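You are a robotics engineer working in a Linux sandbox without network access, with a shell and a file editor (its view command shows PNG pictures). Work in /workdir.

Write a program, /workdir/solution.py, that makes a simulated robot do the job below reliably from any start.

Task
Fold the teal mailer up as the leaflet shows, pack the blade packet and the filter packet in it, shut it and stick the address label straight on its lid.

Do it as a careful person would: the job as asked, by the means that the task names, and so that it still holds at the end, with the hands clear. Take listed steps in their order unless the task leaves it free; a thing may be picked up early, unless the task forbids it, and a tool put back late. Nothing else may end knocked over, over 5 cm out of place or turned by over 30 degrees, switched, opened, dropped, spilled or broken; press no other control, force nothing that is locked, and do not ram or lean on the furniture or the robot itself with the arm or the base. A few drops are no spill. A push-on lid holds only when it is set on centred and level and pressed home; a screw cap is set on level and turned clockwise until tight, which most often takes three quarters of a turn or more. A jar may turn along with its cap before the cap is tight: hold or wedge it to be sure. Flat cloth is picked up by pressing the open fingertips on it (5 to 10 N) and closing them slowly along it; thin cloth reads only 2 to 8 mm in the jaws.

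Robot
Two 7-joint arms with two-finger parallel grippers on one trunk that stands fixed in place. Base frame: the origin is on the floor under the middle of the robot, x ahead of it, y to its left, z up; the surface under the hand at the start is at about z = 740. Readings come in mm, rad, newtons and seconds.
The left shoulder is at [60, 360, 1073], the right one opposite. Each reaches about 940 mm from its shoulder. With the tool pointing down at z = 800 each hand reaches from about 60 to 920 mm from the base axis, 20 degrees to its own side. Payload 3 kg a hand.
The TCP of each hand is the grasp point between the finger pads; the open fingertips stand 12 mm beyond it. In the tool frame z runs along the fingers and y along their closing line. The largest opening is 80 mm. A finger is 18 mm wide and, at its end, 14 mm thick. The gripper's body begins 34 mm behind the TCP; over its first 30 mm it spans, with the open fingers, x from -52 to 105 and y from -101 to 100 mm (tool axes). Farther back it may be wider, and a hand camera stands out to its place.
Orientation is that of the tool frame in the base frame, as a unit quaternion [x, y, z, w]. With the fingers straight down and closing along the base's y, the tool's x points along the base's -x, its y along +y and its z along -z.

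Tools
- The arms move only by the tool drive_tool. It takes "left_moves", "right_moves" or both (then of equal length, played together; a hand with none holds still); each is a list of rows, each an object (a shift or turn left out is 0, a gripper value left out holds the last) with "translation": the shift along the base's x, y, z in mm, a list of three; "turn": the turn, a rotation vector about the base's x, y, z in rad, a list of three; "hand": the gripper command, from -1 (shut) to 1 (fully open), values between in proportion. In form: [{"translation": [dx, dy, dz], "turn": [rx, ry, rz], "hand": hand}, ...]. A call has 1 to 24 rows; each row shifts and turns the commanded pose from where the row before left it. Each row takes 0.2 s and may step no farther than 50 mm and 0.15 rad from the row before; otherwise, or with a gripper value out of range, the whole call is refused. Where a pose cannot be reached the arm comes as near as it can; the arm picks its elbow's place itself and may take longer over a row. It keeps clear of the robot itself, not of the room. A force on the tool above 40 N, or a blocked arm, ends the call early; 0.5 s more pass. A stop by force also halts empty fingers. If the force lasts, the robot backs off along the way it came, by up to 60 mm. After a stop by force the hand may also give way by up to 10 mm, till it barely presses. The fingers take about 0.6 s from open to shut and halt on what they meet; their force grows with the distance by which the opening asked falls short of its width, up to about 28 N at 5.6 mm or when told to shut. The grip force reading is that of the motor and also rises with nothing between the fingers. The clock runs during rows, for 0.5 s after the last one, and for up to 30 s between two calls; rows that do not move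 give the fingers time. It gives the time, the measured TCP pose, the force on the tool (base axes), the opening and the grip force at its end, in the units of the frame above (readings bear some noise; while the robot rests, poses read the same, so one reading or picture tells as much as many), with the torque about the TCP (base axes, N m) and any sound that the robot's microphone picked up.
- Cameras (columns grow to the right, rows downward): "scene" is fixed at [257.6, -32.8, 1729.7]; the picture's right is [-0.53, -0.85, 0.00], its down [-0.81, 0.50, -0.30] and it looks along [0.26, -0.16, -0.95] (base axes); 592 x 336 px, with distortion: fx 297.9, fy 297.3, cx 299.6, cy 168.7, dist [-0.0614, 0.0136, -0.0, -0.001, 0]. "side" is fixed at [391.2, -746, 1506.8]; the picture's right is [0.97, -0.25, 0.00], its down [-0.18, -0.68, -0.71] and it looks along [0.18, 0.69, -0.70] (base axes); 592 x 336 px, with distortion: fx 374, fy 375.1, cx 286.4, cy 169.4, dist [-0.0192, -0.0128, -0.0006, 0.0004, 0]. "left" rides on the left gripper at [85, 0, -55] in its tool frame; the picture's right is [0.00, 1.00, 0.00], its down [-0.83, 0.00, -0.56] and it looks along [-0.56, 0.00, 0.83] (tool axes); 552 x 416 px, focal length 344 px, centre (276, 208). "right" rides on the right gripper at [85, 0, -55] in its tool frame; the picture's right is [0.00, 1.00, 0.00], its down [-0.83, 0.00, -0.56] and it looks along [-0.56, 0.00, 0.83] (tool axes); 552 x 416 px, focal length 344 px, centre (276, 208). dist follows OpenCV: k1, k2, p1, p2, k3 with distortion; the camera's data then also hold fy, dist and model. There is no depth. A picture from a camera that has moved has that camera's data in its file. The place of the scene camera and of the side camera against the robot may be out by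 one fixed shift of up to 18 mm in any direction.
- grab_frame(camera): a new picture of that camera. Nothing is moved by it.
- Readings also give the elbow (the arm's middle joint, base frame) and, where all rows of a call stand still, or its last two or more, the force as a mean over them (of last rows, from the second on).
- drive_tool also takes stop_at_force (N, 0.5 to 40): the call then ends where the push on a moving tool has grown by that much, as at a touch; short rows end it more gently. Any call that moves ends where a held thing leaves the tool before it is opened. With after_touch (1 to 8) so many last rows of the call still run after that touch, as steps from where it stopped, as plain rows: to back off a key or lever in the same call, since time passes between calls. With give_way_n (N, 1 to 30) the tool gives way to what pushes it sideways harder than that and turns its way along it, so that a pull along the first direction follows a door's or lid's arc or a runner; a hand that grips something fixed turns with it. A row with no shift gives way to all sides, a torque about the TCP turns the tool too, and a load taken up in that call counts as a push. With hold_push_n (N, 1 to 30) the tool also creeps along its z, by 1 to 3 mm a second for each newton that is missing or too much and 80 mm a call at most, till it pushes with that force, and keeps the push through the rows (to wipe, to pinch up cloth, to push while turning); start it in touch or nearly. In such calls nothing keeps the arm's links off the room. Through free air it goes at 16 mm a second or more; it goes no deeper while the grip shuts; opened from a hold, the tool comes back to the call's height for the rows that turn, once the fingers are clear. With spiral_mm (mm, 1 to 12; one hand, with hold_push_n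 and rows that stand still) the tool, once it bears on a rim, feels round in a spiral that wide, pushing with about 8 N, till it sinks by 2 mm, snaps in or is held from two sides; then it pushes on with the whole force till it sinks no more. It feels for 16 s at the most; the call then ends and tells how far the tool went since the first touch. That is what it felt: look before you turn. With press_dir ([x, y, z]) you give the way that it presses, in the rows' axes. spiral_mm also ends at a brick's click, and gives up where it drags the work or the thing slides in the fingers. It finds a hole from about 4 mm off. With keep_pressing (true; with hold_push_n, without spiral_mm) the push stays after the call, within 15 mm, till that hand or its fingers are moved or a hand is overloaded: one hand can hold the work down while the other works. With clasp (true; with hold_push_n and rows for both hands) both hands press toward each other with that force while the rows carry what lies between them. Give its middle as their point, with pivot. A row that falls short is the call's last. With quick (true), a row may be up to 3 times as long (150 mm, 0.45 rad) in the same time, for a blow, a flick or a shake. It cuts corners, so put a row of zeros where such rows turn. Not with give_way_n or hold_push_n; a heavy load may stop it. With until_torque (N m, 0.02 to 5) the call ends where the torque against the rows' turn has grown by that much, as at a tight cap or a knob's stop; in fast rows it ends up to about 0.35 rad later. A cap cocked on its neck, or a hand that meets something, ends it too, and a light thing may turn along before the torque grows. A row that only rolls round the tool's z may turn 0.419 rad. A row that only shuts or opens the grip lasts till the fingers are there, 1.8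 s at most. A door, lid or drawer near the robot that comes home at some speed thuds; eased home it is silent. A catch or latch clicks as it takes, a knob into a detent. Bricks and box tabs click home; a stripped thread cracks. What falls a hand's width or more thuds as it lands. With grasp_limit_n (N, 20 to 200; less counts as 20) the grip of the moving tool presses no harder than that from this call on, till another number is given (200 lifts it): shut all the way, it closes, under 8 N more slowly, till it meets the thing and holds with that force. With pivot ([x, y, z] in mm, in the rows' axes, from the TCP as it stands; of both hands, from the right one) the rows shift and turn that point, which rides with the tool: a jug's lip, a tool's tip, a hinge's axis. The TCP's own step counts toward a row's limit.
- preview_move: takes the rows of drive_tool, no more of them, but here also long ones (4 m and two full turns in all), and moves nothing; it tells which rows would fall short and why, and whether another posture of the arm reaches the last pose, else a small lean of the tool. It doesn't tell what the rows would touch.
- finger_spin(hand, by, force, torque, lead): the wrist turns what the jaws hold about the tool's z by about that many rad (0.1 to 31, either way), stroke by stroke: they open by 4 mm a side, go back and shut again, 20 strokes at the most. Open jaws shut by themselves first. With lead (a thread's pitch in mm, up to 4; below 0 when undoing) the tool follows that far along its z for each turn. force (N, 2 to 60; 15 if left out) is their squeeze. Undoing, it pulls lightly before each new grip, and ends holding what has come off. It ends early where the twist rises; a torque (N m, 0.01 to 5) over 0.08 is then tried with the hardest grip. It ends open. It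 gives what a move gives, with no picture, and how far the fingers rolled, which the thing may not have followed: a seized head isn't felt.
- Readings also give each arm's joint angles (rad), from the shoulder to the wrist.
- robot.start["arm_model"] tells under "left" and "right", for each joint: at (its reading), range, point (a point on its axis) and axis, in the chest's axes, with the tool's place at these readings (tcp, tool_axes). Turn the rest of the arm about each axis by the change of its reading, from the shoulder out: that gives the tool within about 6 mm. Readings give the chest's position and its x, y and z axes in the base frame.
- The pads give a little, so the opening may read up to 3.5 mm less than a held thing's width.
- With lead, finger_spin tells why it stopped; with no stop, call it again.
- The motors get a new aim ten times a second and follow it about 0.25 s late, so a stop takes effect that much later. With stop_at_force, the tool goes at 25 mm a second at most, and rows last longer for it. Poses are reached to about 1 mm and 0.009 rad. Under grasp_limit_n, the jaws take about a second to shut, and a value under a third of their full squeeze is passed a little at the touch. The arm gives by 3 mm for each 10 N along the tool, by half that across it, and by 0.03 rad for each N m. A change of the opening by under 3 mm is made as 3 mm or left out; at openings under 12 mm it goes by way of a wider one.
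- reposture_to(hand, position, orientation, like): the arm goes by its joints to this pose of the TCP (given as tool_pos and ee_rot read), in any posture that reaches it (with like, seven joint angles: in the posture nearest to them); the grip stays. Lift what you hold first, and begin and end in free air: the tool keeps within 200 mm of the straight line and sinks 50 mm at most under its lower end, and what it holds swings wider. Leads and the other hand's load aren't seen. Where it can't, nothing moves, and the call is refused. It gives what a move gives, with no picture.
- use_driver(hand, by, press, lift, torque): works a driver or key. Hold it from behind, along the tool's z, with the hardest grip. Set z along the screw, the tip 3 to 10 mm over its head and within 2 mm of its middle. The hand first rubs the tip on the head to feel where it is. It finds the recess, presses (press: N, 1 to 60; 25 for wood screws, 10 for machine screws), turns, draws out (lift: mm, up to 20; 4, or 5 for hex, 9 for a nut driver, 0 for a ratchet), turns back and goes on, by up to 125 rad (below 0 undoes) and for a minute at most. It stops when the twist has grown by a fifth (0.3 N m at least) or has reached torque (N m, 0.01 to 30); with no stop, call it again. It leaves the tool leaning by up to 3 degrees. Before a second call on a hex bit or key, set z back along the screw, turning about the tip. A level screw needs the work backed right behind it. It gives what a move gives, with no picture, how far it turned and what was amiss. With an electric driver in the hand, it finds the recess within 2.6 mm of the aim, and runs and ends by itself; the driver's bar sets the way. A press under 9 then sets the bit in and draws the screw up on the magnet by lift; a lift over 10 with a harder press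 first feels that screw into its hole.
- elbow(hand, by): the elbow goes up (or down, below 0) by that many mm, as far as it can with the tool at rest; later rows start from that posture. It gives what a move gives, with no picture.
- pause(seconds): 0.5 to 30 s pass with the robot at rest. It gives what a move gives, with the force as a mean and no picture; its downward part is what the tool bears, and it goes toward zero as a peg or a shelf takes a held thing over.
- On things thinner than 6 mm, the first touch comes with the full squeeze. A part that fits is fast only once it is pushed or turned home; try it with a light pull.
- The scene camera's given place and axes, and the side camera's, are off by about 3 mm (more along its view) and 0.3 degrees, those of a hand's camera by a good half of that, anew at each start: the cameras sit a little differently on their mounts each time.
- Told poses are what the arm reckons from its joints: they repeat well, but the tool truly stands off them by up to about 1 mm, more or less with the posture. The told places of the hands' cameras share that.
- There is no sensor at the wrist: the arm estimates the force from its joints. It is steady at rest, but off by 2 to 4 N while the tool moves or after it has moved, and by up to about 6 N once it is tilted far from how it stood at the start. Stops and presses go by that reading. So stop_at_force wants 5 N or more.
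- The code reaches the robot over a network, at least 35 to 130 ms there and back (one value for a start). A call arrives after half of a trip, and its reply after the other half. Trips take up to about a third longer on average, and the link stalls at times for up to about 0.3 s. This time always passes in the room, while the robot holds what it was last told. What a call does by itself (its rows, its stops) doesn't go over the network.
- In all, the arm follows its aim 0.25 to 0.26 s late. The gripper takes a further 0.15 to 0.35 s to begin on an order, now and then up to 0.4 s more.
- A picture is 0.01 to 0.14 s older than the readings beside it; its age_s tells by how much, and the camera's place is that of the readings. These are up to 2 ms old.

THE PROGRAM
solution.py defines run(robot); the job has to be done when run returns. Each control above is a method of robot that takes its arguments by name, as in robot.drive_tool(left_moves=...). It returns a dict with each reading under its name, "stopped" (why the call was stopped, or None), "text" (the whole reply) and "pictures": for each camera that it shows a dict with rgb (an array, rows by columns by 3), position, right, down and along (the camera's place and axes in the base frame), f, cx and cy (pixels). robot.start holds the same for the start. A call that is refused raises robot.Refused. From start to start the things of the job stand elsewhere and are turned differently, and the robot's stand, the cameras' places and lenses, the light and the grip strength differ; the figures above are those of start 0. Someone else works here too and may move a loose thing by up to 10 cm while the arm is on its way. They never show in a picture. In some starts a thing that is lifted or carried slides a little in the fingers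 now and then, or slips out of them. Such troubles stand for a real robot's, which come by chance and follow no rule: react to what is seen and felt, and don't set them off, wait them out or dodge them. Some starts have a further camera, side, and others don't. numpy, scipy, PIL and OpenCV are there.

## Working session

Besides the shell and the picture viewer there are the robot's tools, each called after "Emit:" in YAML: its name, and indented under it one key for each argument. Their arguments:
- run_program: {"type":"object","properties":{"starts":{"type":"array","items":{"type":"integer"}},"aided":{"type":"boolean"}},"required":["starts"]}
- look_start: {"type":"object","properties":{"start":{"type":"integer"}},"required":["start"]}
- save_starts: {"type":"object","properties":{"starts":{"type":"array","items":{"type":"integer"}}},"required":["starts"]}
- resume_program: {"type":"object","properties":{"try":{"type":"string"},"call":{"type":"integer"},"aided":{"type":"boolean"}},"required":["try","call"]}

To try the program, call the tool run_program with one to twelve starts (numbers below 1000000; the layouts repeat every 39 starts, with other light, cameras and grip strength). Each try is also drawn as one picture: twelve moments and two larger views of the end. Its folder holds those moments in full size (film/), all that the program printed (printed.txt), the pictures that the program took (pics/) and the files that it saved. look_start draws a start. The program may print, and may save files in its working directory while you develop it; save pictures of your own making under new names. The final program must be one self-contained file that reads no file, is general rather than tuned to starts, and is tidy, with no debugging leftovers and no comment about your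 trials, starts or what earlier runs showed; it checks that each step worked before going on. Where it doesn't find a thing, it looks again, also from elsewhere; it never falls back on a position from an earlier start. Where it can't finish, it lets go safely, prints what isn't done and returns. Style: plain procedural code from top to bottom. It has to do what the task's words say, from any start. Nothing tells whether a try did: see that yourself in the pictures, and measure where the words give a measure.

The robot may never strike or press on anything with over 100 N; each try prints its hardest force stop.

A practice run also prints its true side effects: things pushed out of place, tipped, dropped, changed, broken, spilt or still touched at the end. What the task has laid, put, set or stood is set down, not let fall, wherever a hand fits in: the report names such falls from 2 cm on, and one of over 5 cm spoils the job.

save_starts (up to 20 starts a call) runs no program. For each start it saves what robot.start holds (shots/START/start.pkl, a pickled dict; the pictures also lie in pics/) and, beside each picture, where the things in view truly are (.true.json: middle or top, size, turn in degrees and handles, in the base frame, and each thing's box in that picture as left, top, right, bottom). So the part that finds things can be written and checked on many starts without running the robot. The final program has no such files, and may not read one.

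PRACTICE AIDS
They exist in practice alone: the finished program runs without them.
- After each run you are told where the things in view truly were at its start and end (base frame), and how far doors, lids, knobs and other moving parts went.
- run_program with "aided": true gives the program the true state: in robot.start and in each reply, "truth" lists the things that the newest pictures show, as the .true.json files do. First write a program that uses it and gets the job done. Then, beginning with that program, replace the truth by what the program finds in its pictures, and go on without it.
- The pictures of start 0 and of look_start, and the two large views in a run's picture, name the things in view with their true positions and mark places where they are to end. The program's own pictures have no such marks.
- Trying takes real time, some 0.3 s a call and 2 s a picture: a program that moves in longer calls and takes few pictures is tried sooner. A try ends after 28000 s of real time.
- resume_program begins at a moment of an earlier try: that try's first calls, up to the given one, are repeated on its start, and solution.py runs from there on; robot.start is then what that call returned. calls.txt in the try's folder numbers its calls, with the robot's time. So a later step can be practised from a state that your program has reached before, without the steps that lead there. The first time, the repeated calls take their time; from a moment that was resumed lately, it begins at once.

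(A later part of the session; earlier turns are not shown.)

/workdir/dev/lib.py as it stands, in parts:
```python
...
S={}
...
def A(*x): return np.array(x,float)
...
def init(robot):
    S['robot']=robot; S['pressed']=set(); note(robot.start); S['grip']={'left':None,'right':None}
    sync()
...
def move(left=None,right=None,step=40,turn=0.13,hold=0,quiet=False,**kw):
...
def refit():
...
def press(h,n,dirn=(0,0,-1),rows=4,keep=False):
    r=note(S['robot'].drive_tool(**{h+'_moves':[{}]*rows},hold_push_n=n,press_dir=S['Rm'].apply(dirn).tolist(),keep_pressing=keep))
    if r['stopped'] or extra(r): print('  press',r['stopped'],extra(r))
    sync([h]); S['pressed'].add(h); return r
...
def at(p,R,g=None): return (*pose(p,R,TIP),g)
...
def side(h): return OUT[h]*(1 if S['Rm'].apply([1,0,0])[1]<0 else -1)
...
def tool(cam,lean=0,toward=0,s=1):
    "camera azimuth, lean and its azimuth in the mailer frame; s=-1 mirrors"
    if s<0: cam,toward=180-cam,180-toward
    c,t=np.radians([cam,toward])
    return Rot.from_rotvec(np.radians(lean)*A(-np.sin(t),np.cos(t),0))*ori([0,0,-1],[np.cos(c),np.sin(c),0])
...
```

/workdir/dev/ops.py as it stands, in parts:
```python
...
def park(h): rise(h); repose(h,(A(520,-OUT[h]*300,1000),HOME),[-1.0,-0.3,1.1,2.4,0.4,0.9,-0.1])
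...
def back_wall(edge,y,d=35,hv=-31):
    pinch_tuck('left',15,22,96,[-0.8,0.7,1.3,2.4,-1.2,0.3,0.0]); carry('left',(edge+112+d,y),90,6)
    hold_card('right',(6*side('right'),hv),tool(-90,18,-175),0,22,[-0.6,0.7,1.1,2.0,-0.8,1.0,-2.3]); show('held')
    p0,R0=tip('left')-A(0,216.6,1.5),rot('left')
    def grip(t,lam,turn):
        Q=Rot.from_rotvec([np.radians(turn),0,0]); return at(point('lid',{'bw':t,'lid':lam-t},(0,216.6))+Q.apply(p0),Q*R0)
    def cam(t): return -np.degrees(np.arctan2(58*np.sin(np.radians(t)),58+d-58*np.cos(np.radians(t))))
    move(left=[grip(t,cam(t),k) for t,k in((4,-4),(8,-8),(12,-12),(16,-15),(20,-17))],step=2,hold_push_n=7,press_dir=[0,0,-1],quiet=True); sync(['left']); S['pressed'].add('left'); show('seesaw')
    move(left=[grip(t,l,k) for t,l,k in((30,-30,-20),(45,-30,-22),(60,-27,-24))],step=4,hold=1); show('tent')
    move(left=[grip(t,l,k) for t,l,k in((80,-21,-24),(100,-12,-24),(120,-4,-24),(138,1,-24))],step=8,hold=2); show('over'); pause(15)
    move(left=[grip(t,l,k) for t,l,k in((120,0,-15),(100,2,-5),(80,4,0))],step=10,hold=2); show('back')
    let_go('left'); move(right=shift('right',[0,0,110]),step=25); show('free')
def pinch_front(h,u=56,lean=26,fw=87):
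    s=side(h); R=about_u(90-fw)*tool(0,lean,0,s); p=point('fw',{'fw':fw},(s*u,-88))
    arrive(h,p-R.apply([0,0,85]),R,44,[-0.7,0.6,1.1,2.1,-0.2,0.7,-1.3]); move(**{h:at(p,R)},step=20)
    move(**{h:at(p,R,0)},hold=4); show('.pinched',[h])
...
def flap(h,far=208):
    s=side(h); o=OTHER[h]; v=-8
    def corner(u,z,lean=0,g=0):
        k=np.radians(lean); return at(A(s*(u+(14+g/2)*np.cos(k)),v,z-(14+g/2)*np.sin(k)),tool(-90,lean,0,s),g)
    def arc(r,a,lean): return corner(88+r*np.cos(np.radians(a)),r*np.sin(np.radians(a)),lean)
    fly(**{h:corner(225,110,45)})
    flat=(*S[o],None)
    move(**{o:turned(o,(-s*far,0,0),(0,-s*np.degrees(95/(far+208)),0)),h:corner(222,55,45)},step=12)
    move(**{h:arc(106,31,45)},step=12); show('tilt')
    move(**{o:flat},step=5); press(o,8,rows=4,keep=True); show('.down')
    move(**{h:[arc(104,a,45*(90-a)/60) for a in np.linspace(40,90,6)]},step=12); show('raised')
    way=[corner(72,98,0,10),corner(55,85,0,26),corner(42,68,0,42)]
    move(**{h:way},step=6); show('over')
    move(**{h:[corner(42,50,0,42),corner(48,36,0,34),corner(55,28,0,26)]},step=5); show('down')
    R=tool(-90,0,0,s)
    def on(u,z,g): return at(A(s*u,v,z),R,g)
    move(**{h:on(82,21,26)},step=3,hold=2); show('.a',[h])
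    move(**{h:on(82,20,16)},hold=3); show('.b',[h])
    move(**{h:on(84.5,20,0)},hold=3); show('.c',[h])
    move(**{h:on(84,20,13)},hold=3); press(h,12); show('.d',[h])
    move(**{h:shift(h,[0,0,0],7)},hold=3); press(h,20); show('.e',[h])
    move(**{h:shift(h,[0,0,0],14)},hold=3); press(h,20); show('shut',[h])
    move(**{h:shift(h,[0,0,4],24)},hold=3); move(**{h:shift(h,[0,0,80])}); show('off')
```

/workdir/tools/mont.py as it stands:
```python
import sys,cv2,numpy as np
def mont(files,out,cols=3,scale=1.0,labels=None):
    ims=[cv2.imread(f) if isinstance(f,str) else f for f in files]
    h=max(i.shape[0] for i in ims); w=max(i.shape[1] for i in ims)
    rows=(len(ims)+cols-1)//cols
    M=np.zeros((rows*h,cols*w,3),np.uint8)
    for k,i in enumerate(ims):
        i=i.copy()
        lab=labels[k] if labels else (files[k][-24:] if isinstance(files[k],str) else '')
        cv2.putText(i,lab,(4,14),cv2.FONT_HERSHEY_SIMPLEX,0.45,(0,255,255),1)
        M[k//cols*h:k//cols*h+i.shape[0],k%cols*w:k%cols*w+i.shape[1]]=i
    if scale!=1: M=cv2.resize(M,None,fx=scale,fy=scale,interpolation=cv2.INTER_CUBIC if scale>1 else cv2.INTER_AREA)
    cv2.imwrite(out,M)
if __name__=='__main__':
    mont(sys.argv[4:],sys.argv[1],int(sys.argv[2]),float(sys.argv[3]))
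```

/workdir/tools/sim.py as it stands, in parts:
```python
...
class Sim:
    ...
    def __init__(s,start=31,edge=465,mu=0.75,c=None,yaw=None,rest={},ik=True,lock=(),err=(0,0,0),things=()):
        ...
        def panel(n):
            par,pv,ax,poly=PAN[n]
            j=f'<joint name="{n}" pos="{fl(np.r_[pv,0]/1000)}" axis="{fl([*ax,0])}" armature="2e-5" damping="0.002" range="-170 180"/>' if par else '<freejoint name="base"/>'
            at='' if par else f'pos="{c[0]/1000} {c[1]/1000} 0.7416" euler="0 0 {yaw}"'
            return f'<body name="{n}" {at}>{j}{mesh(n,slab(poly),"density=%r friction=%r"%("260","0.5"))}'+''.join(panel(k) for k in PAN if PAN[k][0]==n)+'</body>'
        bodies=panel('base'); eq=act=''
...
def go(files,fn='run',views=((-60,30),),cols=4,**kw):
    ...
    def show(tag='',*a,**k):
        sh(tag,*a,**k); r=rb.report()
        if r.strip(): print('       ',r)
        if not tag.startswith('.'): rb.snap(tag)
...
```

```bash
cd /workdir; tools/pr | sed 's/llw=9. //; s/rlw=9. //; s/tf=9.//' | head -50
```

```text
318.5 .pinched | r[-56 -55 35] F[0 -1 0] g2.9 | box[-1 0 2] y90.0 t0 | bw=71 fw=87 lid=-79
321.3 carried | r[-56 -55 34] F[1 -1 -0] g2.9 | box[-1 0 2] y90.0 t0 | bw=71 fw=87 lid=-79
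322.7 held | l[389 50 247] F[0 -0 -0] g39.6 | r[-56 -56 34] F[2 1 11] g2.9 | box[-1 0 2] y90.0 t0 | bw=70 fw=87 lid=-79
329.3 .ear0 | l[114 58 37] F[-0 -1 1] g2.4 | box[-1 0 2] y90.0 t0 | bw=83 fw=87 rlw=93
336.3 ear | l[64 37 40] F[1 0 3] g2.4 | box[0 0 1] y90.0 t0 | bw=83 fw=86 lid=-78 rbe=135 rlw=93
346.6 .ear up | l[91 29 110] F[-0 -1 -0] g24.2 | box[0 0 2] y90.0 t0 | bw=74 fw=86 rbe=78 rlw=93
349.2 .ear0 | l[122 -72 33] F[0 0 0] g0.0 | box[0 0 2] y90.0 t0 | bw=73 fw=87 rbe=78
352.5 ear | l[71 -17 36] F[2 -0 0] g0.0 | box[0 0 2] y90.0 t0 | bw=73 fw=87 rbe=78 rfe=133
358.5 .ear up | l[124 -32 105] F[0 -0 0] g0.0 | box[0 0 2] y90.0 t0 | bw=73 fw=87 rbe=78 rfe=75
363.4 tilt | l[191 -10 46] F[3 0 9] g0.0 | r[-67 -55 63] F[1 -1 -0] g2.9 | box[-6 0 39] y90.0 t14 | bw=72 fw=82 lwt=5 rbe=78 rfe=75
366.9 .down | l[190 -9 46] F[1 -0 8] g0.0 | r[-55 -56 34] F[2 1 8] g2.9 | box[0 0 2] y90.0 t0 | bw=71 fw=86 rbe=78 rfe=75 riw=8 row=24 rwt=8
369.9 raised | l[102 -8 103] F[1 -0 -0] g0.0 | r[-55 -57 34] F[4 1 7] g2.9 | box[0 -1 2] y90.0 t0 | bw=70 fw=86 rbe=88 rfe=89 riw=6 row=86 rwt=6
372.3 over | l[77 -8 67] F[0 -1 2] g41.8 | r[-55 -57 34] F[2 1 9] g2.9 | box[0 -1 1] y90.0 t0 | bw=70 fw=86 rbe=99 rfe=90 riw=25 row=90 rwt=60
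  SHORT left [-4.1 -1.  12. ] 0.016 []
374.7 down | l[77 -9 40] F[-1 4 25] g26.6 | r[-54 -57 34] F[4 0 8] g2.9 | box[0 -1 1] y90.0 t0 | bw=70 fw=87 rbe=89 rfe=89 riw=101 row=89 rwt=41
  SHORT left [-5.1 -1.7 15. ] 0.019 []
376.3 .a | l[76 -9 36] F[-1 1 30] g27.4 | box[0 -1 1] y90.0 t0 | bw=70 fw=87 rbe=89 rfe=89 riw=107 row=89 rwt=38
  SHORT left [-4.4 -2.  14] 0.016 []
377.7 .b | l[77 -10 34] F[-0 0 29] g25.4 | box[0 -1 1] y90.0 t0 | bw=70 fw=87 rbe=89 rfe=89 riw=112 row=90 rwt=36
  SHORT left [-6.5 -2.  14] 0.019 []
379.6 .c | l[77 -10 34] F[-4 2 28] g24.5 | box[0 -1 1] y90.0 t0 | bw=70 fw=87 rbe=89 rfe=90 riw=114 row=90 rwt=36
  SHORT left [-5.9 -1.8 14] 0.021 []
382.9 .d | l[78 -9 33] F[-9 -4 11] g24.2 | box[1 -1 1] y90.0 t0 | bw=71 fw=87 rbe=89 rfe=90 riw=114 row=90 rwt=36
385.7 .e | l[79 -9 33] F[-5 -0 20] g24.0 | box[1 -1 1] y90.0 t0 | bw=72 fw=87 rbe=89 rfe=90 riw=114 row=90 rwt=36
389.0 shut | l[79 -10 33] F[4 3 20] g23.8 | box[1 -1 1] y90.0 t0 | bw=72 fw=87 rbe=89 rfe=89 riw=114 row=90 rwt=37
  STOP stopped in row 2 (left hand): the held thing left the tool; the comman
391.9 off | l[79 -9 109] F[0 -0 -0] g22.1 | r[-54 -57 34] F[3 1 5] g2.9 | box[2 -2 4] y90.0 t2 | bw=70 fw=87 rbe=78 rfe=84 riw=68 row=51 rwt=29
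  STOP stopped in row 5 (left hand): the force on the tool passed its limit a
  STOP stopped in row 2 (left hand): the force on the tool passed its limit a
409.6 abort | l[47 -59 61] F[3 -0 1] g36.2 | r[-211 51 248] F[1 -1 -0] g39.8 | box[14 -5 1] y91.0 t0 | bw=74 fw=80 lid=-78 rfe=79 riw=68 row=51
```

```bash
cd /workdir; python3 - <<'E'
import json
L=[json.loads(l) for l in open('runs/033_start31/log.jsonl')]
for d in L:
    if d['tag'] in('down',):
        for t in d['truth']:
            if 'mailer' in t['name']: print({k:v for k,v in t.items() if k not in('box',)})
E
cat tools/top.py | head -40; ls runs/033_start31/film runs/033_start31/pics; grep -n '372.3 s\|369.9 s' runs/033_start31/calls.txt
```

```text
{'name': 'teal mailer', 'centre': [571.0, -90.0, 741.0], 'size': [176.0, 108.0, 3.0], 'yaw': 90.0, 'tilt': 0, 'foot_top_z': [740.0, 743.0]}
{'name': 'teal mailer inside', 'top': [567.0, -90.0, 743.0], 'size': [132.0, 81.0], 'yaw': 90.0}
{'name': 'teal mailer right wall top', 'centre': [571.0, -3.0, 802.0], 'moves': 'turns', 'axis': [1.0, 0.0, 0.0], 'pivot': [571.0, -1.0, 799.0], 'now': 41.2, 'shut_open': [90.0, 0.0]}
{'name': 'teal mailer right inner wall', 'centre': [571.0, -23.0, 782.0], 'handles': [[571.0, -36.0, 766.0]], 'moves': 'turns', 'axis': [1.0, 0.0, 0.0], 'pivot': [571.0, -5.0, 805.0], 'now': 101.1, 'shut_open': [90.0, 0.0]}
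{'name': 'teal mailer right outer wall', 'centre': [571.0, -1.0, 771.0], 'moves': 'turns', 'axis': [1.0, 0.0, 0.0], 'pivot': [571.0, -2.0, 741.0], 'now': 88.7, 'shut_open': [90.0, 0.0]}
{'name': 'teal mailer right front ear', 'centre': [603.0, -5.0, 770.0], 'handles': [[585.0, -5.0, 768.0]], 'moves': 'turns', 'axis': [0.06, 0.0, 1.0], 'pivot': [627.0, -5.0, 771.0], 'now': 89.3, 'shut_open': [90.0, 0.0]}
{'name': 'teal mailer left front ear', 'centre': [627.0, -199.0, 769.0], 'handles': [[626.0, -217.0, 765.0]], 'moves': 'turns', 'axis': [-0.06, 0.0, -1.0], 'pivot': [627.0, -175.0, 771.0], 'now': -0.2, 'shut_open': [90.0, 0.0]}
{'name': 'teal mailer right back ear', 'centre': [530.0, -5.0, 776.0], 'handles': [[548.0, -4.0, 778.0]], 'moves': 'turns', 'axis': [0.35, 0.0, -0.94], 'pivot': [507.0, -5.0, 769.0], 'now': 89.0, 'shut_open': [90.0, 0.0]}
{'name': 'teal mailer front wall', 'centre': [627.0, -90.0, 770.0], 'moves': 'turns', 'axis': [0.0, -1.0, 0.0], 'pivot': [625.0, -90.0, 741.0], 'now': 86.8, 'shut_open': [90.0, 0.0]}
{'name': 'teal mailer left outer wall', 'centre': [571.0, -208.0, 742.0], 'moves': 'turns', 'axis': [-1.0, 0.0, 0.0], 'pivot': [571.0, -178.0, 741.0], 'now': 0.9, 'shut_open': [90.0, 0.0]}
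{'name': 'teal mailer back wall', 'centre': [507.0, -90.0, 769.0], 'moves': 'turns', 'axis': [0.0, 1.0, 0.0], 'pivot': [517.0, -90.0, 741.0], 'now': 69.7, 'shut_open': [90.0, 0.0]}
{'name': 'teal mailer left wall top', 'centre': [571.0, -240.0, 742.0], 'moves': 'turns', 'axis': [-1.0, 0.0, 0.0], 'pivot': [571.0, -236.0, 742.0], 'now': 1.2, 'shut_open': [90.0, 0.0]}
{'name': 'teal mailer left back ear', 'centre': [507.0, -199.0, 767.0], 'handles': [[508.0, -217.0, 763.0]], 'moves': 'turns', 'axis': [-0.35, 0.0, 0.94], 'pivot': [507.0, -175.0, 769.0], 'now': -1.1, 'shut_open': [90.0, 0.0]}
import sys,glob,json,cv2,numpy as np
sys.path.insert(0,'/workdir/tools')
from rect import *; from mont import mont
ims=[];L=[]
for s in map(int,sys.argv[2:]):
    c=load(f'/workdir/shots/{s}/pics/000_{sys.argv[1]}')
    im=rect(c,(0,0,740),(0,-1,0),(1,0,0),(-550,600),(150,1050),0.42,grid=100); ims.append(im); L.append(str(s))
mont(ims,'/workdir/out/m.png',4,1,L)
runs/033_start31/film:
00_240s.png
01_253s.png
02_267s.png
03_296s.png
04_311s.png
05_329s.png
06_329s.png
07_348s.png
08_367s.png
09_388s.png
10_403s.png
11_410s.png

runs/033_start31/pics:
137_side.json
137_side.png
138_scene.json
138_scene.png
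190_scene.json
190_scene.png
135:135 369.9 s drive_tool
136:136 372.3 s drive_tool
```

View /workdir/runs/033_start31/film.png

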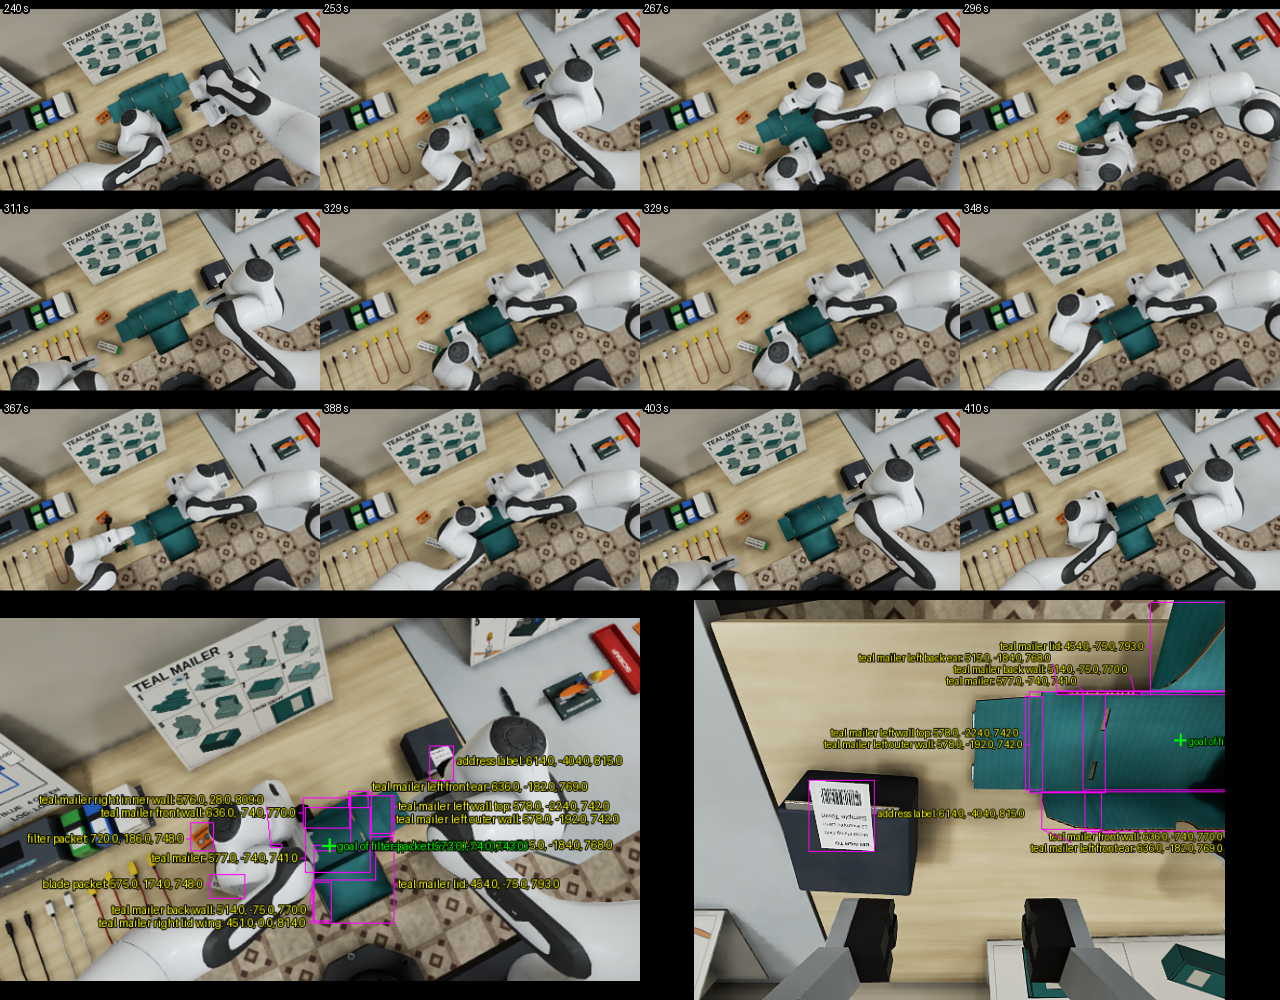

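```bash
cd /workdir; sed -i 's/("260","0.5"))}/("260",os.environ.get("MU","0.8")))}/' tools/sim.py; grep -c 'environ.get("MU"' tools/sim.py; python3 - <<'E'
s=open('dev/ops.py').read()
a=s.index("    way=[corner(72,98,0,10)"); b=s.index("    move(**{h:on(82,20,16)}")
s=s[:a]+'''    roll(h)
def roll(h,v=-8):
    s=side(h); R=tool(-90,0,0,s)
    def on(u,z,g): return at(A(s*u,v,z),R,g)
    def face(u,z,g): return on(u+g/2,z,g)
    if S.get('old'):
        move(**{h:[face(86,98,10),face(69,85,26),face(56,68,42)]},step=6); show('over')
        move(**{h:[face(56,50,42),face(62,36,34),face(69,28,26)]},step=5); show('down')
    else:
        move(**{h:[face(92,84,0),face(84,76,10),face(77,68,18),face(73,60,22)]},step=4,hold=4); show('over')
        move(**{h:[face(73,54,22),face(73,48,22)]},step=2); show('half')
        move(**{h:[face(72,38,22),face(69,28,26)]},step=4); show('down')
    move(**{h:on(82,21,26)},step=3,hold=2); show('.a',[h])
'''+s[b:]
open('dev/ops.py','w').write(s)
E
cat > /tmp/t.py <<'E'
import sys; sys.path.insert(0,'/workdir/tools')
from post import *
def f(G,rb):
    globals().update({k:v for k,v in G.items() if k not in('PAN','H','P')})
    S['q']=0; S['old']=int(sys.argv[1]); rb.verbose=True
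    init(rb); refit(); park('left'); park('right'); pinch_front('right'); press('right',10,keep=True); flap('left')
rb=go(['dev/lib.py','dev/ops.py'],fn=f,c=(570,-60),yaw=90,rest={'fw':80,'tf':102,'llw':93,'rlw':93,'bw':74,'lid':-79,'rbe':78,'rfe':76},views=((90,10),),cols=4)
E
(python3 /tmp/t.py 1 > /tmp/o1) & python3 /tmp/t.py 0 > /tmp/o2; wait; for o in /tmp/o1 /tmp/o2; do sed -n '/raised/,$p' $o | sed 's/| r tip[^|]*//; s/| box[^|]*//; s/llw=.. //; s/rlw=.. //; s/Rf.\/fw:[0-9]* //g' | cut -c1-170; done
```

```text
1
27.2 raised | l tip[102.3, -8.1, 104.0] F[1.4, -0.3, -0.0] g0.0 | bw=67 fw=87 lid=-83 rbe=88 rfe=89 riw=4 row=86 rwt=7 tf=102
        F/l:14 F/r:10 Lf+/riw:3 rbe/row:0 rfe/row:12 
29.5 over | l tip[77.1, -8.1, 68.6] F[0.8, -0.3, 3.1] g41.9 | bw=68 fw=87 lid=-83 rbe=95 rfe=90 riw=30 row=90 rwt=54 tf=102
        F/l:10 F/r:8 Lf+/riw:5 rbe/row:0 rbe/rwt:22 rfe/row:5 
31.8 down | l tip[80.9, -8.0, 29.4] F[-5.6, -0.1, 7.5] g26.6 | bw=67 fw=87 lid=-83 rbe=89 rfe=90 riw=109 row=89 rwt=50 tf=102
        F/l:15 F/r:8 Lf+/riw:9 rbe/riw:59 rbe/row:5 rbe/rwt:69 rfe/row:1 
33.3 .a | l tip[80.9, -8.0, 21.9] F[-5.9, -0.1, 4.9] g26.6 | bw=67 fw=87 lid=-83 rbe=89 rfe=90 riw=113 row=89 rwt=49 tf=102
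        F/l:12 F/r:8 Lf+/riw:8 rbe/riw:61 rbe/row:5 rbe/rwt:77 rfe/riw:0 rfe/row:0 
34.6 .b | l tip[81.4, -8.2, 20.7] F[-3.3, -1.1, 3.8] g17.3 | bw=66 fw=87 lid=-83 rbe=90 rfe=90 riw=118 row=89 rwt=50 tf=102
        F/l:8 F/r:9 Lf+/riw:9 Lf-/row:6 rbe/riw:70 rbe/row:1 rbe/rwt:98 rfe/riw:11 rfe/row:2 
   click r
35.9 .c | l tip[84.2, -8.0, 20.6] F[-1.3, 0.0, 3.4] g9.2 | bw=66 fw=87 lid=-83 rbe=90 rfe=90 riw=93 row=89 rwt=88 tf=102
        F/l:5 F/r:9 Lf+/riw:43 Lf-/row:68 rbe/riw:112 rbe/row:15 rbe/rwt:264 rfe/riw:29 rfe/row:5 
39.1 .d | l tip[83.5, -8.0, 15.4] F[-2.6, -0.1, 12.0] g13.3 | bw=64 fw=87 lid=-83 rbe=90 rfe=90 riw=91 row=89 rwt=87 tf=102
        F/l:12 F/r:8 Lbody/rwt:12 Lf+/riw:27 Lf-/row:28 rbe/riw:14 rbe/row:1 rbe/rwt:251 rfe/riw:13 rfe/row:2 
41.8 .e | l tip[84.1, -8.0, 15.1] F[0.9, -0.2, 20.0] g9.3 | bw=64 fw=87 lid=-83 rbe=90 rfe=90 riw=92 row=89 rwt=89 tf=102
        F/l:20 F/r:8 Lbody/rwt:20 Lf+/riw:13 Lf-/row:18 rbe/riw:13 rbe/rwt:249 rfe/riw:16 rfe/row:2 
44.4 shut | l tip[83.9, -8.0, 15.3] F[-0.3, -0.2, 20.0] g14.2 | bw=64 fw=87 lid=-83 rbe=90 rfe=90 riw=90 row=89 rwt=87 tf=102
        F/l:21 F/r:8 Lbody/rwt:21 Lf+/riw:6 rbe/riw:10 rbe/rwt:248 rfe/riw:9 rfe/row:1 
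46.6 off | l tip[84.0, -8.0, 95.7] F[0.0, -0.0, -0.0] g24.0 | bw=64 fw=87 lid=-83 rbe=90 rfe=90 riw=90 row=89 rwt=85 tf=102
        F/l:43 F/r:8 Lbody/rwt:19 rbe/riw:17 rbe/rwt:238 rfe/riw:11 rfe/row:2 
calls 27 time 47 cpu 7
27.2 raised | l tip[102.3, -8.1, 104.0] F[1.4, -0.3, -0.0] g0.0 | bw=67 fw=87 lid=-83 rbe=88 rfe=89 riw=4 row=86 rwt=7 tf=102
        F/l:14 F/r:10 Lf+/riw:3 rbe/row:0 rfe/row:12 
31.5 over | l tip[84.3, -8.0, 62.9] F[1.9, -0.2, 15.9] g21.8 | bw=69 fw=87 lid=-83 rbe=101 rfe=90 riw=28 row=90 rwt=66 tf=102
        F/l:22 F/r:8 Lf+mid/riw:4 Lf+/riw:20 rbe/riw:2 rbe/row:1 rbe/rwt:25 rfe/row:7 
  STOP 40 N on left
32.8 half | l tip[84.7, -8.0, 61.7] F[1.0, 0.1, 10.8] g21.9 | bw=69 fw=87 lid=-83 rbe=96 rfe=90 riw=47 row=89 rwt=62 tf=102
        F/l:40 F/r:8 Lf+/riw:35 rbe/riw:52 rbe/rwt:14 rfe/row:7 
35.1 down | l tip[80.8, -8.0, 27.3] F[-5.6, -0.1, 6.8] g26.6 | bw=69 fw=87 lid=-83 rbe=89 rfe=90 riw=109 row=89 rwt=51 tf=102
        F/l:40 F/r:8 Lf+/riw:31 rbe/riw:61 rbe/row:5 rbe/rwt:76 rfe/row:4 
36.6 .a | l tip[80.8, -8.0, 19.9] F[-5.7, -0.1, 4.4] g26.6 | bw=70 fw=87 lid=-83 rbe=89 rfe=90 riw=112 row=89 rwt=51 tf=102
        F/l:12 F/r:8 Lf+/riw:8 rbe/riw:62 rbe/row:4 rbe/rwt:84 rfe/riw:1 rfe/row:0 
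37.9 .b | l tip[81.1, -8.3, 19.0] F[-3.9, -1.4, 5.0] g17.4 | bw=70 fw=87 lid=-83 rbe=90 rfe=90 riw=117 row=89 rwt=52 tf=102
        F/l:8 F/r:8 Lbody/rwt:10 Lf+/riw:9 Lf-/row:13 rbe/riw:67 rbe/row:1 rbe/rwt:99 rfe/riw:12 rfe/row:2 
   click r
39.2 .c | l tip[84.6, -8.0, 17.8] F[1.4, -0.0, -1.2] g9.1 | bw=73 fw=87 lid=-83 rbe=90 rfe=90 riw=92 row=89 rwt=89 tf=102
        F/l:7 F/r:8 Lbody/rwt:25 Lf+/riw:37 Lf-/row:33 rbe/riw:69 rbe/row:38 rbe/rwt:270 rfe/riw:54 rfe/row:8 
42.2 .d | l tip[83.7, -8.0, 15.1] F[-0.8, -0.0, 11.9] g13.0 | bw=80 fw=87 lid=-83 rbe=90 rfe=90 riw=90 row=89 rwt=89 tf=102
        F/l:12 F/r:8 Lbody/rwt:12 Lf+/riw:26 Lf-/row:30 rbe/riw:11 rbe/row:3 rbe/rwt:214 rfe/riw:10 rfe/row:2 
44.9 .e | l tip[84.3, -8.0, 14.9] F[2.1, -0.1, 20.0] g9.3 | bw=83 fw=87 lid=-83 rbe=90 rfe=90 riw=90 row=90 rwt=90 tf=102
        F/l:20 F/r:8 Lbody/rwt:30 Lf+/riw:10 Lf-/row:25 rbe/riw:3 rbe/row:1 rbe/rwt:70 rfe/riw:2 rfe/row:1 
47.5 shut | l tip[83.9, -8.0, 14.8] F[0.1, 0.0, 20.0] g14.0 | bw=83 fw=87 lid=-83 rbe=90 rfe=90 riw=90 row=90 rwt=90 tf=102
        F/l:20 F/r:8 Lbody/rwt:27 rbe/row:4 rbe/rwt:13 rfe/row:1 
49.7 off | l tip[83.9, -8.0, 95.2] F[0.0, 0.0, -0.0] g24.0 | bw=83 fw=87 lid=-83 rbe=90 rfe=90 riw=90 row=90 rwt=90 tf=102
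        F/l:43 F/r:8 Lbody/rwt:20 rbe/row:1 rbe/rwt:7 rfe/row:1 
calls 28 time 50 cpu 9
```

```bash
cd /workdir; cat > /tmp/t.py <<'E'
import sys; sys.path.insert(0,'/workdir/tools')
from post import *
def f(G,rb):
    globals().update({k:v for k,v in G.items() if k not in('PAN','H','P')})
    S['q']=0; S['old']=int(sys.argv[1]); rb.verbose=True
    init(rb); refit(); park('left'); park('right'); pinch_front('right'); press('right',10,keep=True); flap('left')
rb=go(['dev/lib.py','dev/ops.py'],fn=f,c=(570,-60),yaw=90,rest={'fw':80,'tf':102,'llw':93,'rlw':93,'bw':int(sys.argv[2]),'lid':-79,'rbe':78,'rfe':76},views=((90,10),),cols=4)
E
for b in 82 87; do (python3 /tmp/t.py 1 $b > /tmp/o1) & python3 /tmp/t.py 0 $b > /tmp/o2; wait; for o in /tmp/o1 /tmp/o2; do sed -n '/ over/,/\.e /p' $o | grep -A1 'over\|down\|\.c\|\.d' | sed 's/| r tip[^|]*//; s/| box[^|]*//; s/llw=.. //; s/rlw=.. //; s/Rf.\/fw:[0-9]* //g' | cut -c1-170; done; done
```

```text
29.5 over | l tip[77.1, -8.1, 68.6] F[0.8, -0.3, 3.0] g41.9 | bw=77 fw=87 lid=-83 rbe=93 rfe=90 riw=24 row=90 rwt=60 tf=102
        F/l:10 F/r:8 Lf+/riw:5 rbe/row:0 rbe/rwt:11 rfe/row:4 
31.8 down | l tip[81.4, -8.0, 28.8] F[-3.3, -0.1, 4.6] g26.3 | bw=78 fw=87 lid=-83 rbe=89 rfe=90 riw=94 row=88 rwt=66 tf=102
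        F/l:12 F/r:8 Lf+/riw:7 rbe/riw:28 rbe/row:5 rbe/rwt:33 rfe/row:1 
--
35.9 .c | l tip[84.3, -8.0, 20.1] F[-1.1, 0.1, 0.4] g9.2 | bw=81 fw=87 lid=-83 rbe=90 rfe=90 riw=91 row=90 rwt=90 tf=102
        F/l:4 F/r:8 Lf+/riw:32 Lf-/row:30 rbe/riw:34 rbe/row:80 rbe/rwt:154 rfe/riw:5 rfe/row:39 
39.1 .d | l tip[83.9, -8.0, 15.0] F[-0.5, -0.0, 12.0] g13.0 | bw=83 fw=87 lid=-83 rbe=90 rfe=90 riw=90 row=90 rwt=90 tf=102
        F/l:12 F/r:8 Lbody/rwt:14 Lf+/riw:28 Lf-/row:28 rbe/riw:4 rbe/row:2 rbe/rwt:60 rfe/riw:5 rfe/row:1 
31.5 over | l tip[84.3, -8.0, 62.4] F[2.0, -0.2, 13.4] g21.8 | bw=78 fw=87 lid=-83 rbe=97 rfe=90 riw=21 row=90 rwt=73 tf=102
        F/l:20 F/r:8 Lf+mid/riw:5 Lf+/riw:18 rbe/row:1 rbe/rwt:30 rfe/row:6 
--
34.9 down | l tip[81.4, -8.0, 28.6] F[-3.1, -0.1, 3.4] g26.3 | bw=79 fw=87 lid=-83 rbe=89 rfe=90 riw=89 row=88 rwt=72 tf=102
        F/l:15 F/r:8 Lf+/riw:10 rbe/riw:20 rbe/row:3 rbe/rwt:25 rfe/row:0 
--
39.0 .c | l tip[84.4, -8.2, 19.6] F[-0.9, -0.8, -2.2] g9.2 | bw=82 fw=87 lid=-83 rbe=90 rfe=90 riw=91 row=90 rwt=90 tf=102
        F/l:5 F/r:8 Lf+/riw:31 Lf-/row:31 rbe/riw:23 rbe/row:37 rbe/rwt:163 rfe/riw:5 rfe/row:23 
42.2 .d | l tip[83.9, -8.0, 15.0] F[-0.6, -0.1, 12.0] g13.0 | bw=83 fw=87 lid=-83 rbe=90 rfe=90 riw=90 row=90 rwt=90 tf=102
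        F/l:12 F/r:8 Lbody/rwt:12 Lf+/riw:28 Lf-/row:28 rbe/riw:5 rbe/row:2 rbe/rwt:40 rfe/riw:5 rfe/row:1 
29.5 over | l tip[77.1, -8.0, 68.5] F[0.7, -0.2, 3.0] g41.9 | bw=81 fw=87 lid=-83 rbe=90 rfe=90 riw=12 row=90 rwt=70 tf=102
        F/l:10 F/r:8 Lf+/riw:4 rbe/row:3 rbe/rwt:15 rfe/row:3 
31.8 down | l tip[81.4, -8.0, 28.6] F[-3.0, -0.0, 3.2] g26.3 | bw=82 fw=87 lid=-83 rbe=89 rfe=90 riw=75 row=88 rwt=85 tf=102
        F/l:12 F/r:8 Lf+/riw:6 rbe/riw:13 rbe/row:4 rbe/rwt:23 rfe/row:0 
--
35.9 .c | l tip[84.2, -8.0, 20.3] F[-1.8, 0.0, 1.7] g9.2 | bw=83 fw=87 lid=-83 rbe=90 rfe=90 riw=90 row=90 rwt=90 tf=102
        F/l:4 F/r:8 Lf+/riw:30 Lf-/row:30 rbe/riw:5 rbe/row:5 rbe/rwt:43 rfe/riw:5 rfe/row:1 
39.1 .d | l tip[83.9, -8.0, 14.9] F[-0.4, -0.0, 12.0] g13.0 | bw=83 fw=87 lid=-83 rbe=90 rfe=90 riw=90 row=90 rwt=90 tf=102
        F/l:12 F/r:8 Lbody/rwt:13 Lf+/riw:29 Lf-/row:27 rbe/riw:5 rbe/row:1 rbe/rwt:6 rfe/riw:5 rfe/row:1 
31.5 over | l tip[84.3, -8.0, 61.6] F[2.0, -0.2, 9.1] g21.8 | bw=82 fw=87 lid=-83 rbe=91 rfe=90 riw=6 row=90 rwt=84 tf=102
        F/l:12 F/r:8 Lf+mid/riw:2 Lf+/riw:13 rbe/row:3 rbe/rwt:34 rfe/row:5 
--
34.9 down | l tip[81.4, -8.0, 28.6] F[-3.0, -0.0, 3.3] g26.3 | bw=84 fw=87 lid=-83 rbe=90 rfe=90 riw=65 row=89 rwt=95 tf=102
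        F/l:16 F/r:8 Lf+/riw:10 rbe/riw:3 rbe/row:2 rbe/rwt:18 rfe/riw:1 rfe/row:0 
--
39.0 .c | l tip[84.0, -8.1, 20.2] F[-2.5, -0.3, 1.2] g9.2 | bw=84 fw=87 lid=-83 rbe=90 rfe=90 riw=90 row=90 rwt=90 tf=102
        F/l:4 F/r:8 Lf+/riw:31 Lf-/row:30 rbe/riw:6 rbe/row:1 rbe/rwt:1 rfe/riw:5 rfe/row:1 
42.2 .d | l tip[84.0, -8.0, 14.9] F[0.1, -0.0, 12.0] g13.0 | bw=84 fw=87 lid=-83 rbe=90 rfe=90 riw=90 row=90 rwt=90 tf=102
        F/l:12 F/r:8 Lbody/rwt:13 Lf+/riw:29 Lf-/row:27 rbe/riw:5 rbe/row:1 rfe/riw:5 rfe/row:1 
```

```bash
cd /workdir; sed -i 's/((80,-21,-24),(100,-12,-24),(120,-4,-24),(138,1,-24))\],step=8,hold=2); show(.over.)/((80,-21,-24),(100,-12,-22),(120,-2,-16),(134,6,-12))],step=8); show("134"); move(left=[grip(t,l,k) for t,l,k in((148,11,-8),(165,14,-6))],step=3,hold=2); show("over")/; s/((120,0,-15),(100,2,-5),(80,4,0))/((140,8,-8),(120,2,-8),(100,-2,-8),(84,-2,-6))/' dev/ops.py
cat > /tmp/t.py <<'E'
import sys; sys.path.insert(0,'/workdir/tools')
from post import *
e,de=int(sys.argv[1]),int(sys.argv[2])
def f(G,rb):
    globals().update({k:v for k,v in G.items() if k not in('PAN','H','P')})
    S['q']=0
    init(rb); refit(); park('left'); park('right'); back_wall(e+de,-60)
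rb=go(['dev/lib.py','dev/ops.py'],fn=f,c=(e+238,-60),yaw=90,edge=e,rest={'fw':80,'tf':102,'llw':93,'rlw':93},views=((170,10),),cols=4)
E
(python3 /tmp/t.py 465 0 > /tmp/o1) & python3 /tmp/t.py 340 0 > /tmp/o2; wait; cat /tmp/o1 /tmp/o2 | cut -c1-210 | grep -A1 ' 134 \|over\|back\|free'
```

```text
33.2 134 | l tip[15.0, 120.7, 76.8] F[0.7, 12.6, 2.3] g2.8 | r tip[-6.1, -31.3, 7.2] F[-0.2, -1.3, 22.0] g0.0 | box[0, 0, 2] y89.9 t0 | bw=133 fw=80 lbe=-6 llw=93 lid=-128 rbe=-6 rlw=93 tf=79
        F/l:18 F/r:22 Lf+/tf:25 Lf-/tf:34 Rf+/base:22 !arms=(65.0, 'l7.12/l5.1')
36.1 over | l tip[15.5, 100.7, 64.9] F[2.9, 16.7, 4.2] g3.4 | r tip[-6.2, -31.8, 7.2] F[-0.6, -4.1, 22.0] g0.0 | box[0, -1, 2] y89.5 t0 | bw=158 fw=80 lbe=-59 llw=93 lid=-147 rbe=-59 rlw=93 tf=82
        F/l:22 F/r:22 Lf+/tf:22 Lf-/tf:37 Rf+/base:22 !arms=(58.0, 'l7.12/l5.1')
39.2 back | l tip[15.2, 162.5, 77.8] F[1.6, -0.7, -0.4] g2.7 | r tip[-6.2, -31.4, 7.2] F[-0.5, -1.6, 22.0] g0.0 | box[0, -1, 2] y89.7 t0 | bw=85 fw=80 lbe=-33 llw=93 lid=-87 rbe=-33 rlw=93 tf=92
        F/l:17 F/r:22 Lf+/tf:28 Lf-/tf:36 Rf+/base:22 !arms=(59.0, 'l7.12/l5.1')
43.1 free | l tip[44.9, 163.2, 152.1] F[-0.0, -0.0, -0.0] g40.0 | r tip[-6.0, -31.0, 113.2] F[0.0, -0.0, -0.0] g0.0 | box[0, -1, 2] y89.7 t0 | bw=91 fw=80 lbe=-33 llw=93 lid=-94 rbe=-33 rlw=93 tf=102
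        F/l:29 F/r:24 Lf+/tf:17 Lf-/tf:17 Rf+/base:22 !arms=(77.0, 'l7.12/l5.1')
--
33.0 134 | l tip[15.0, 120.7, 76.8] F[0.7, 12.6, 2.3] g2.8 | r tip[-6.1, -31.3, 7.2] F[-0.2, -1.3, 22.0] g0.0 | box[0, 0, 2] y89.9 t0 | bw=133 fw=80 lbe=-6 llw=93 lid=-128 rbe=-6 rlw=93 tf=79
        F/l:18 F/r:22 Lf+/tf:25 Lf-/tf:34 Rf+/base:22 
35.9 over | l tip[15.5, 100.7, 64.9] F[2.9, 16.7, 4.2] g3.4 | r tip[-6.2, -31.8, 7.2] F[-0.6, -4.1, 22.0] g0.0 | box[0, -1, 2] y89.5 t0 | bw=158 fw=80 lbe=-59 llw=93 lid=-147 rbe=-59 rlw=93 tf=82
        F/l:22 F/r:22 Lf+/tf:22 Lf-/tf:37 Rf+/base:22 
39.0 back | l tip[15.2, 162.5, 77.8] F[1.6, -0.7, -0.4] g2.7 | r tip[-6.2, -31.4, 7.2] F[-0.4, -1.6, 22.0] g0.0 | box[0, -1, 2] y89.7 t0 | bw=85 fw=80 lbe=-33 llw=93 lid=-87 rbe=-33 rlw=93 tf=92
        F/l:17 F/r:22 Lf+/tf:28 Lf-/tf:36 Rf+/base:22 
42.7 free | l tip[44.9, 163.2, 152.1] F[-0.0, -0.0, -0.0] g40.0 | r tip[-6.0, -31.0, 113.2] F[0.0, -0.0, -0.0] g0.0 | box[0, -1, 2] y89.7 t0 | bw=91 fw=80 lbe=-33 llw=93 lid=-94 rbe=-33 rlw=93 tf=102
        F/l:43 F/r:24 Lf+/tf:24 Lf-/tf:23 Rf+/base:22 
```

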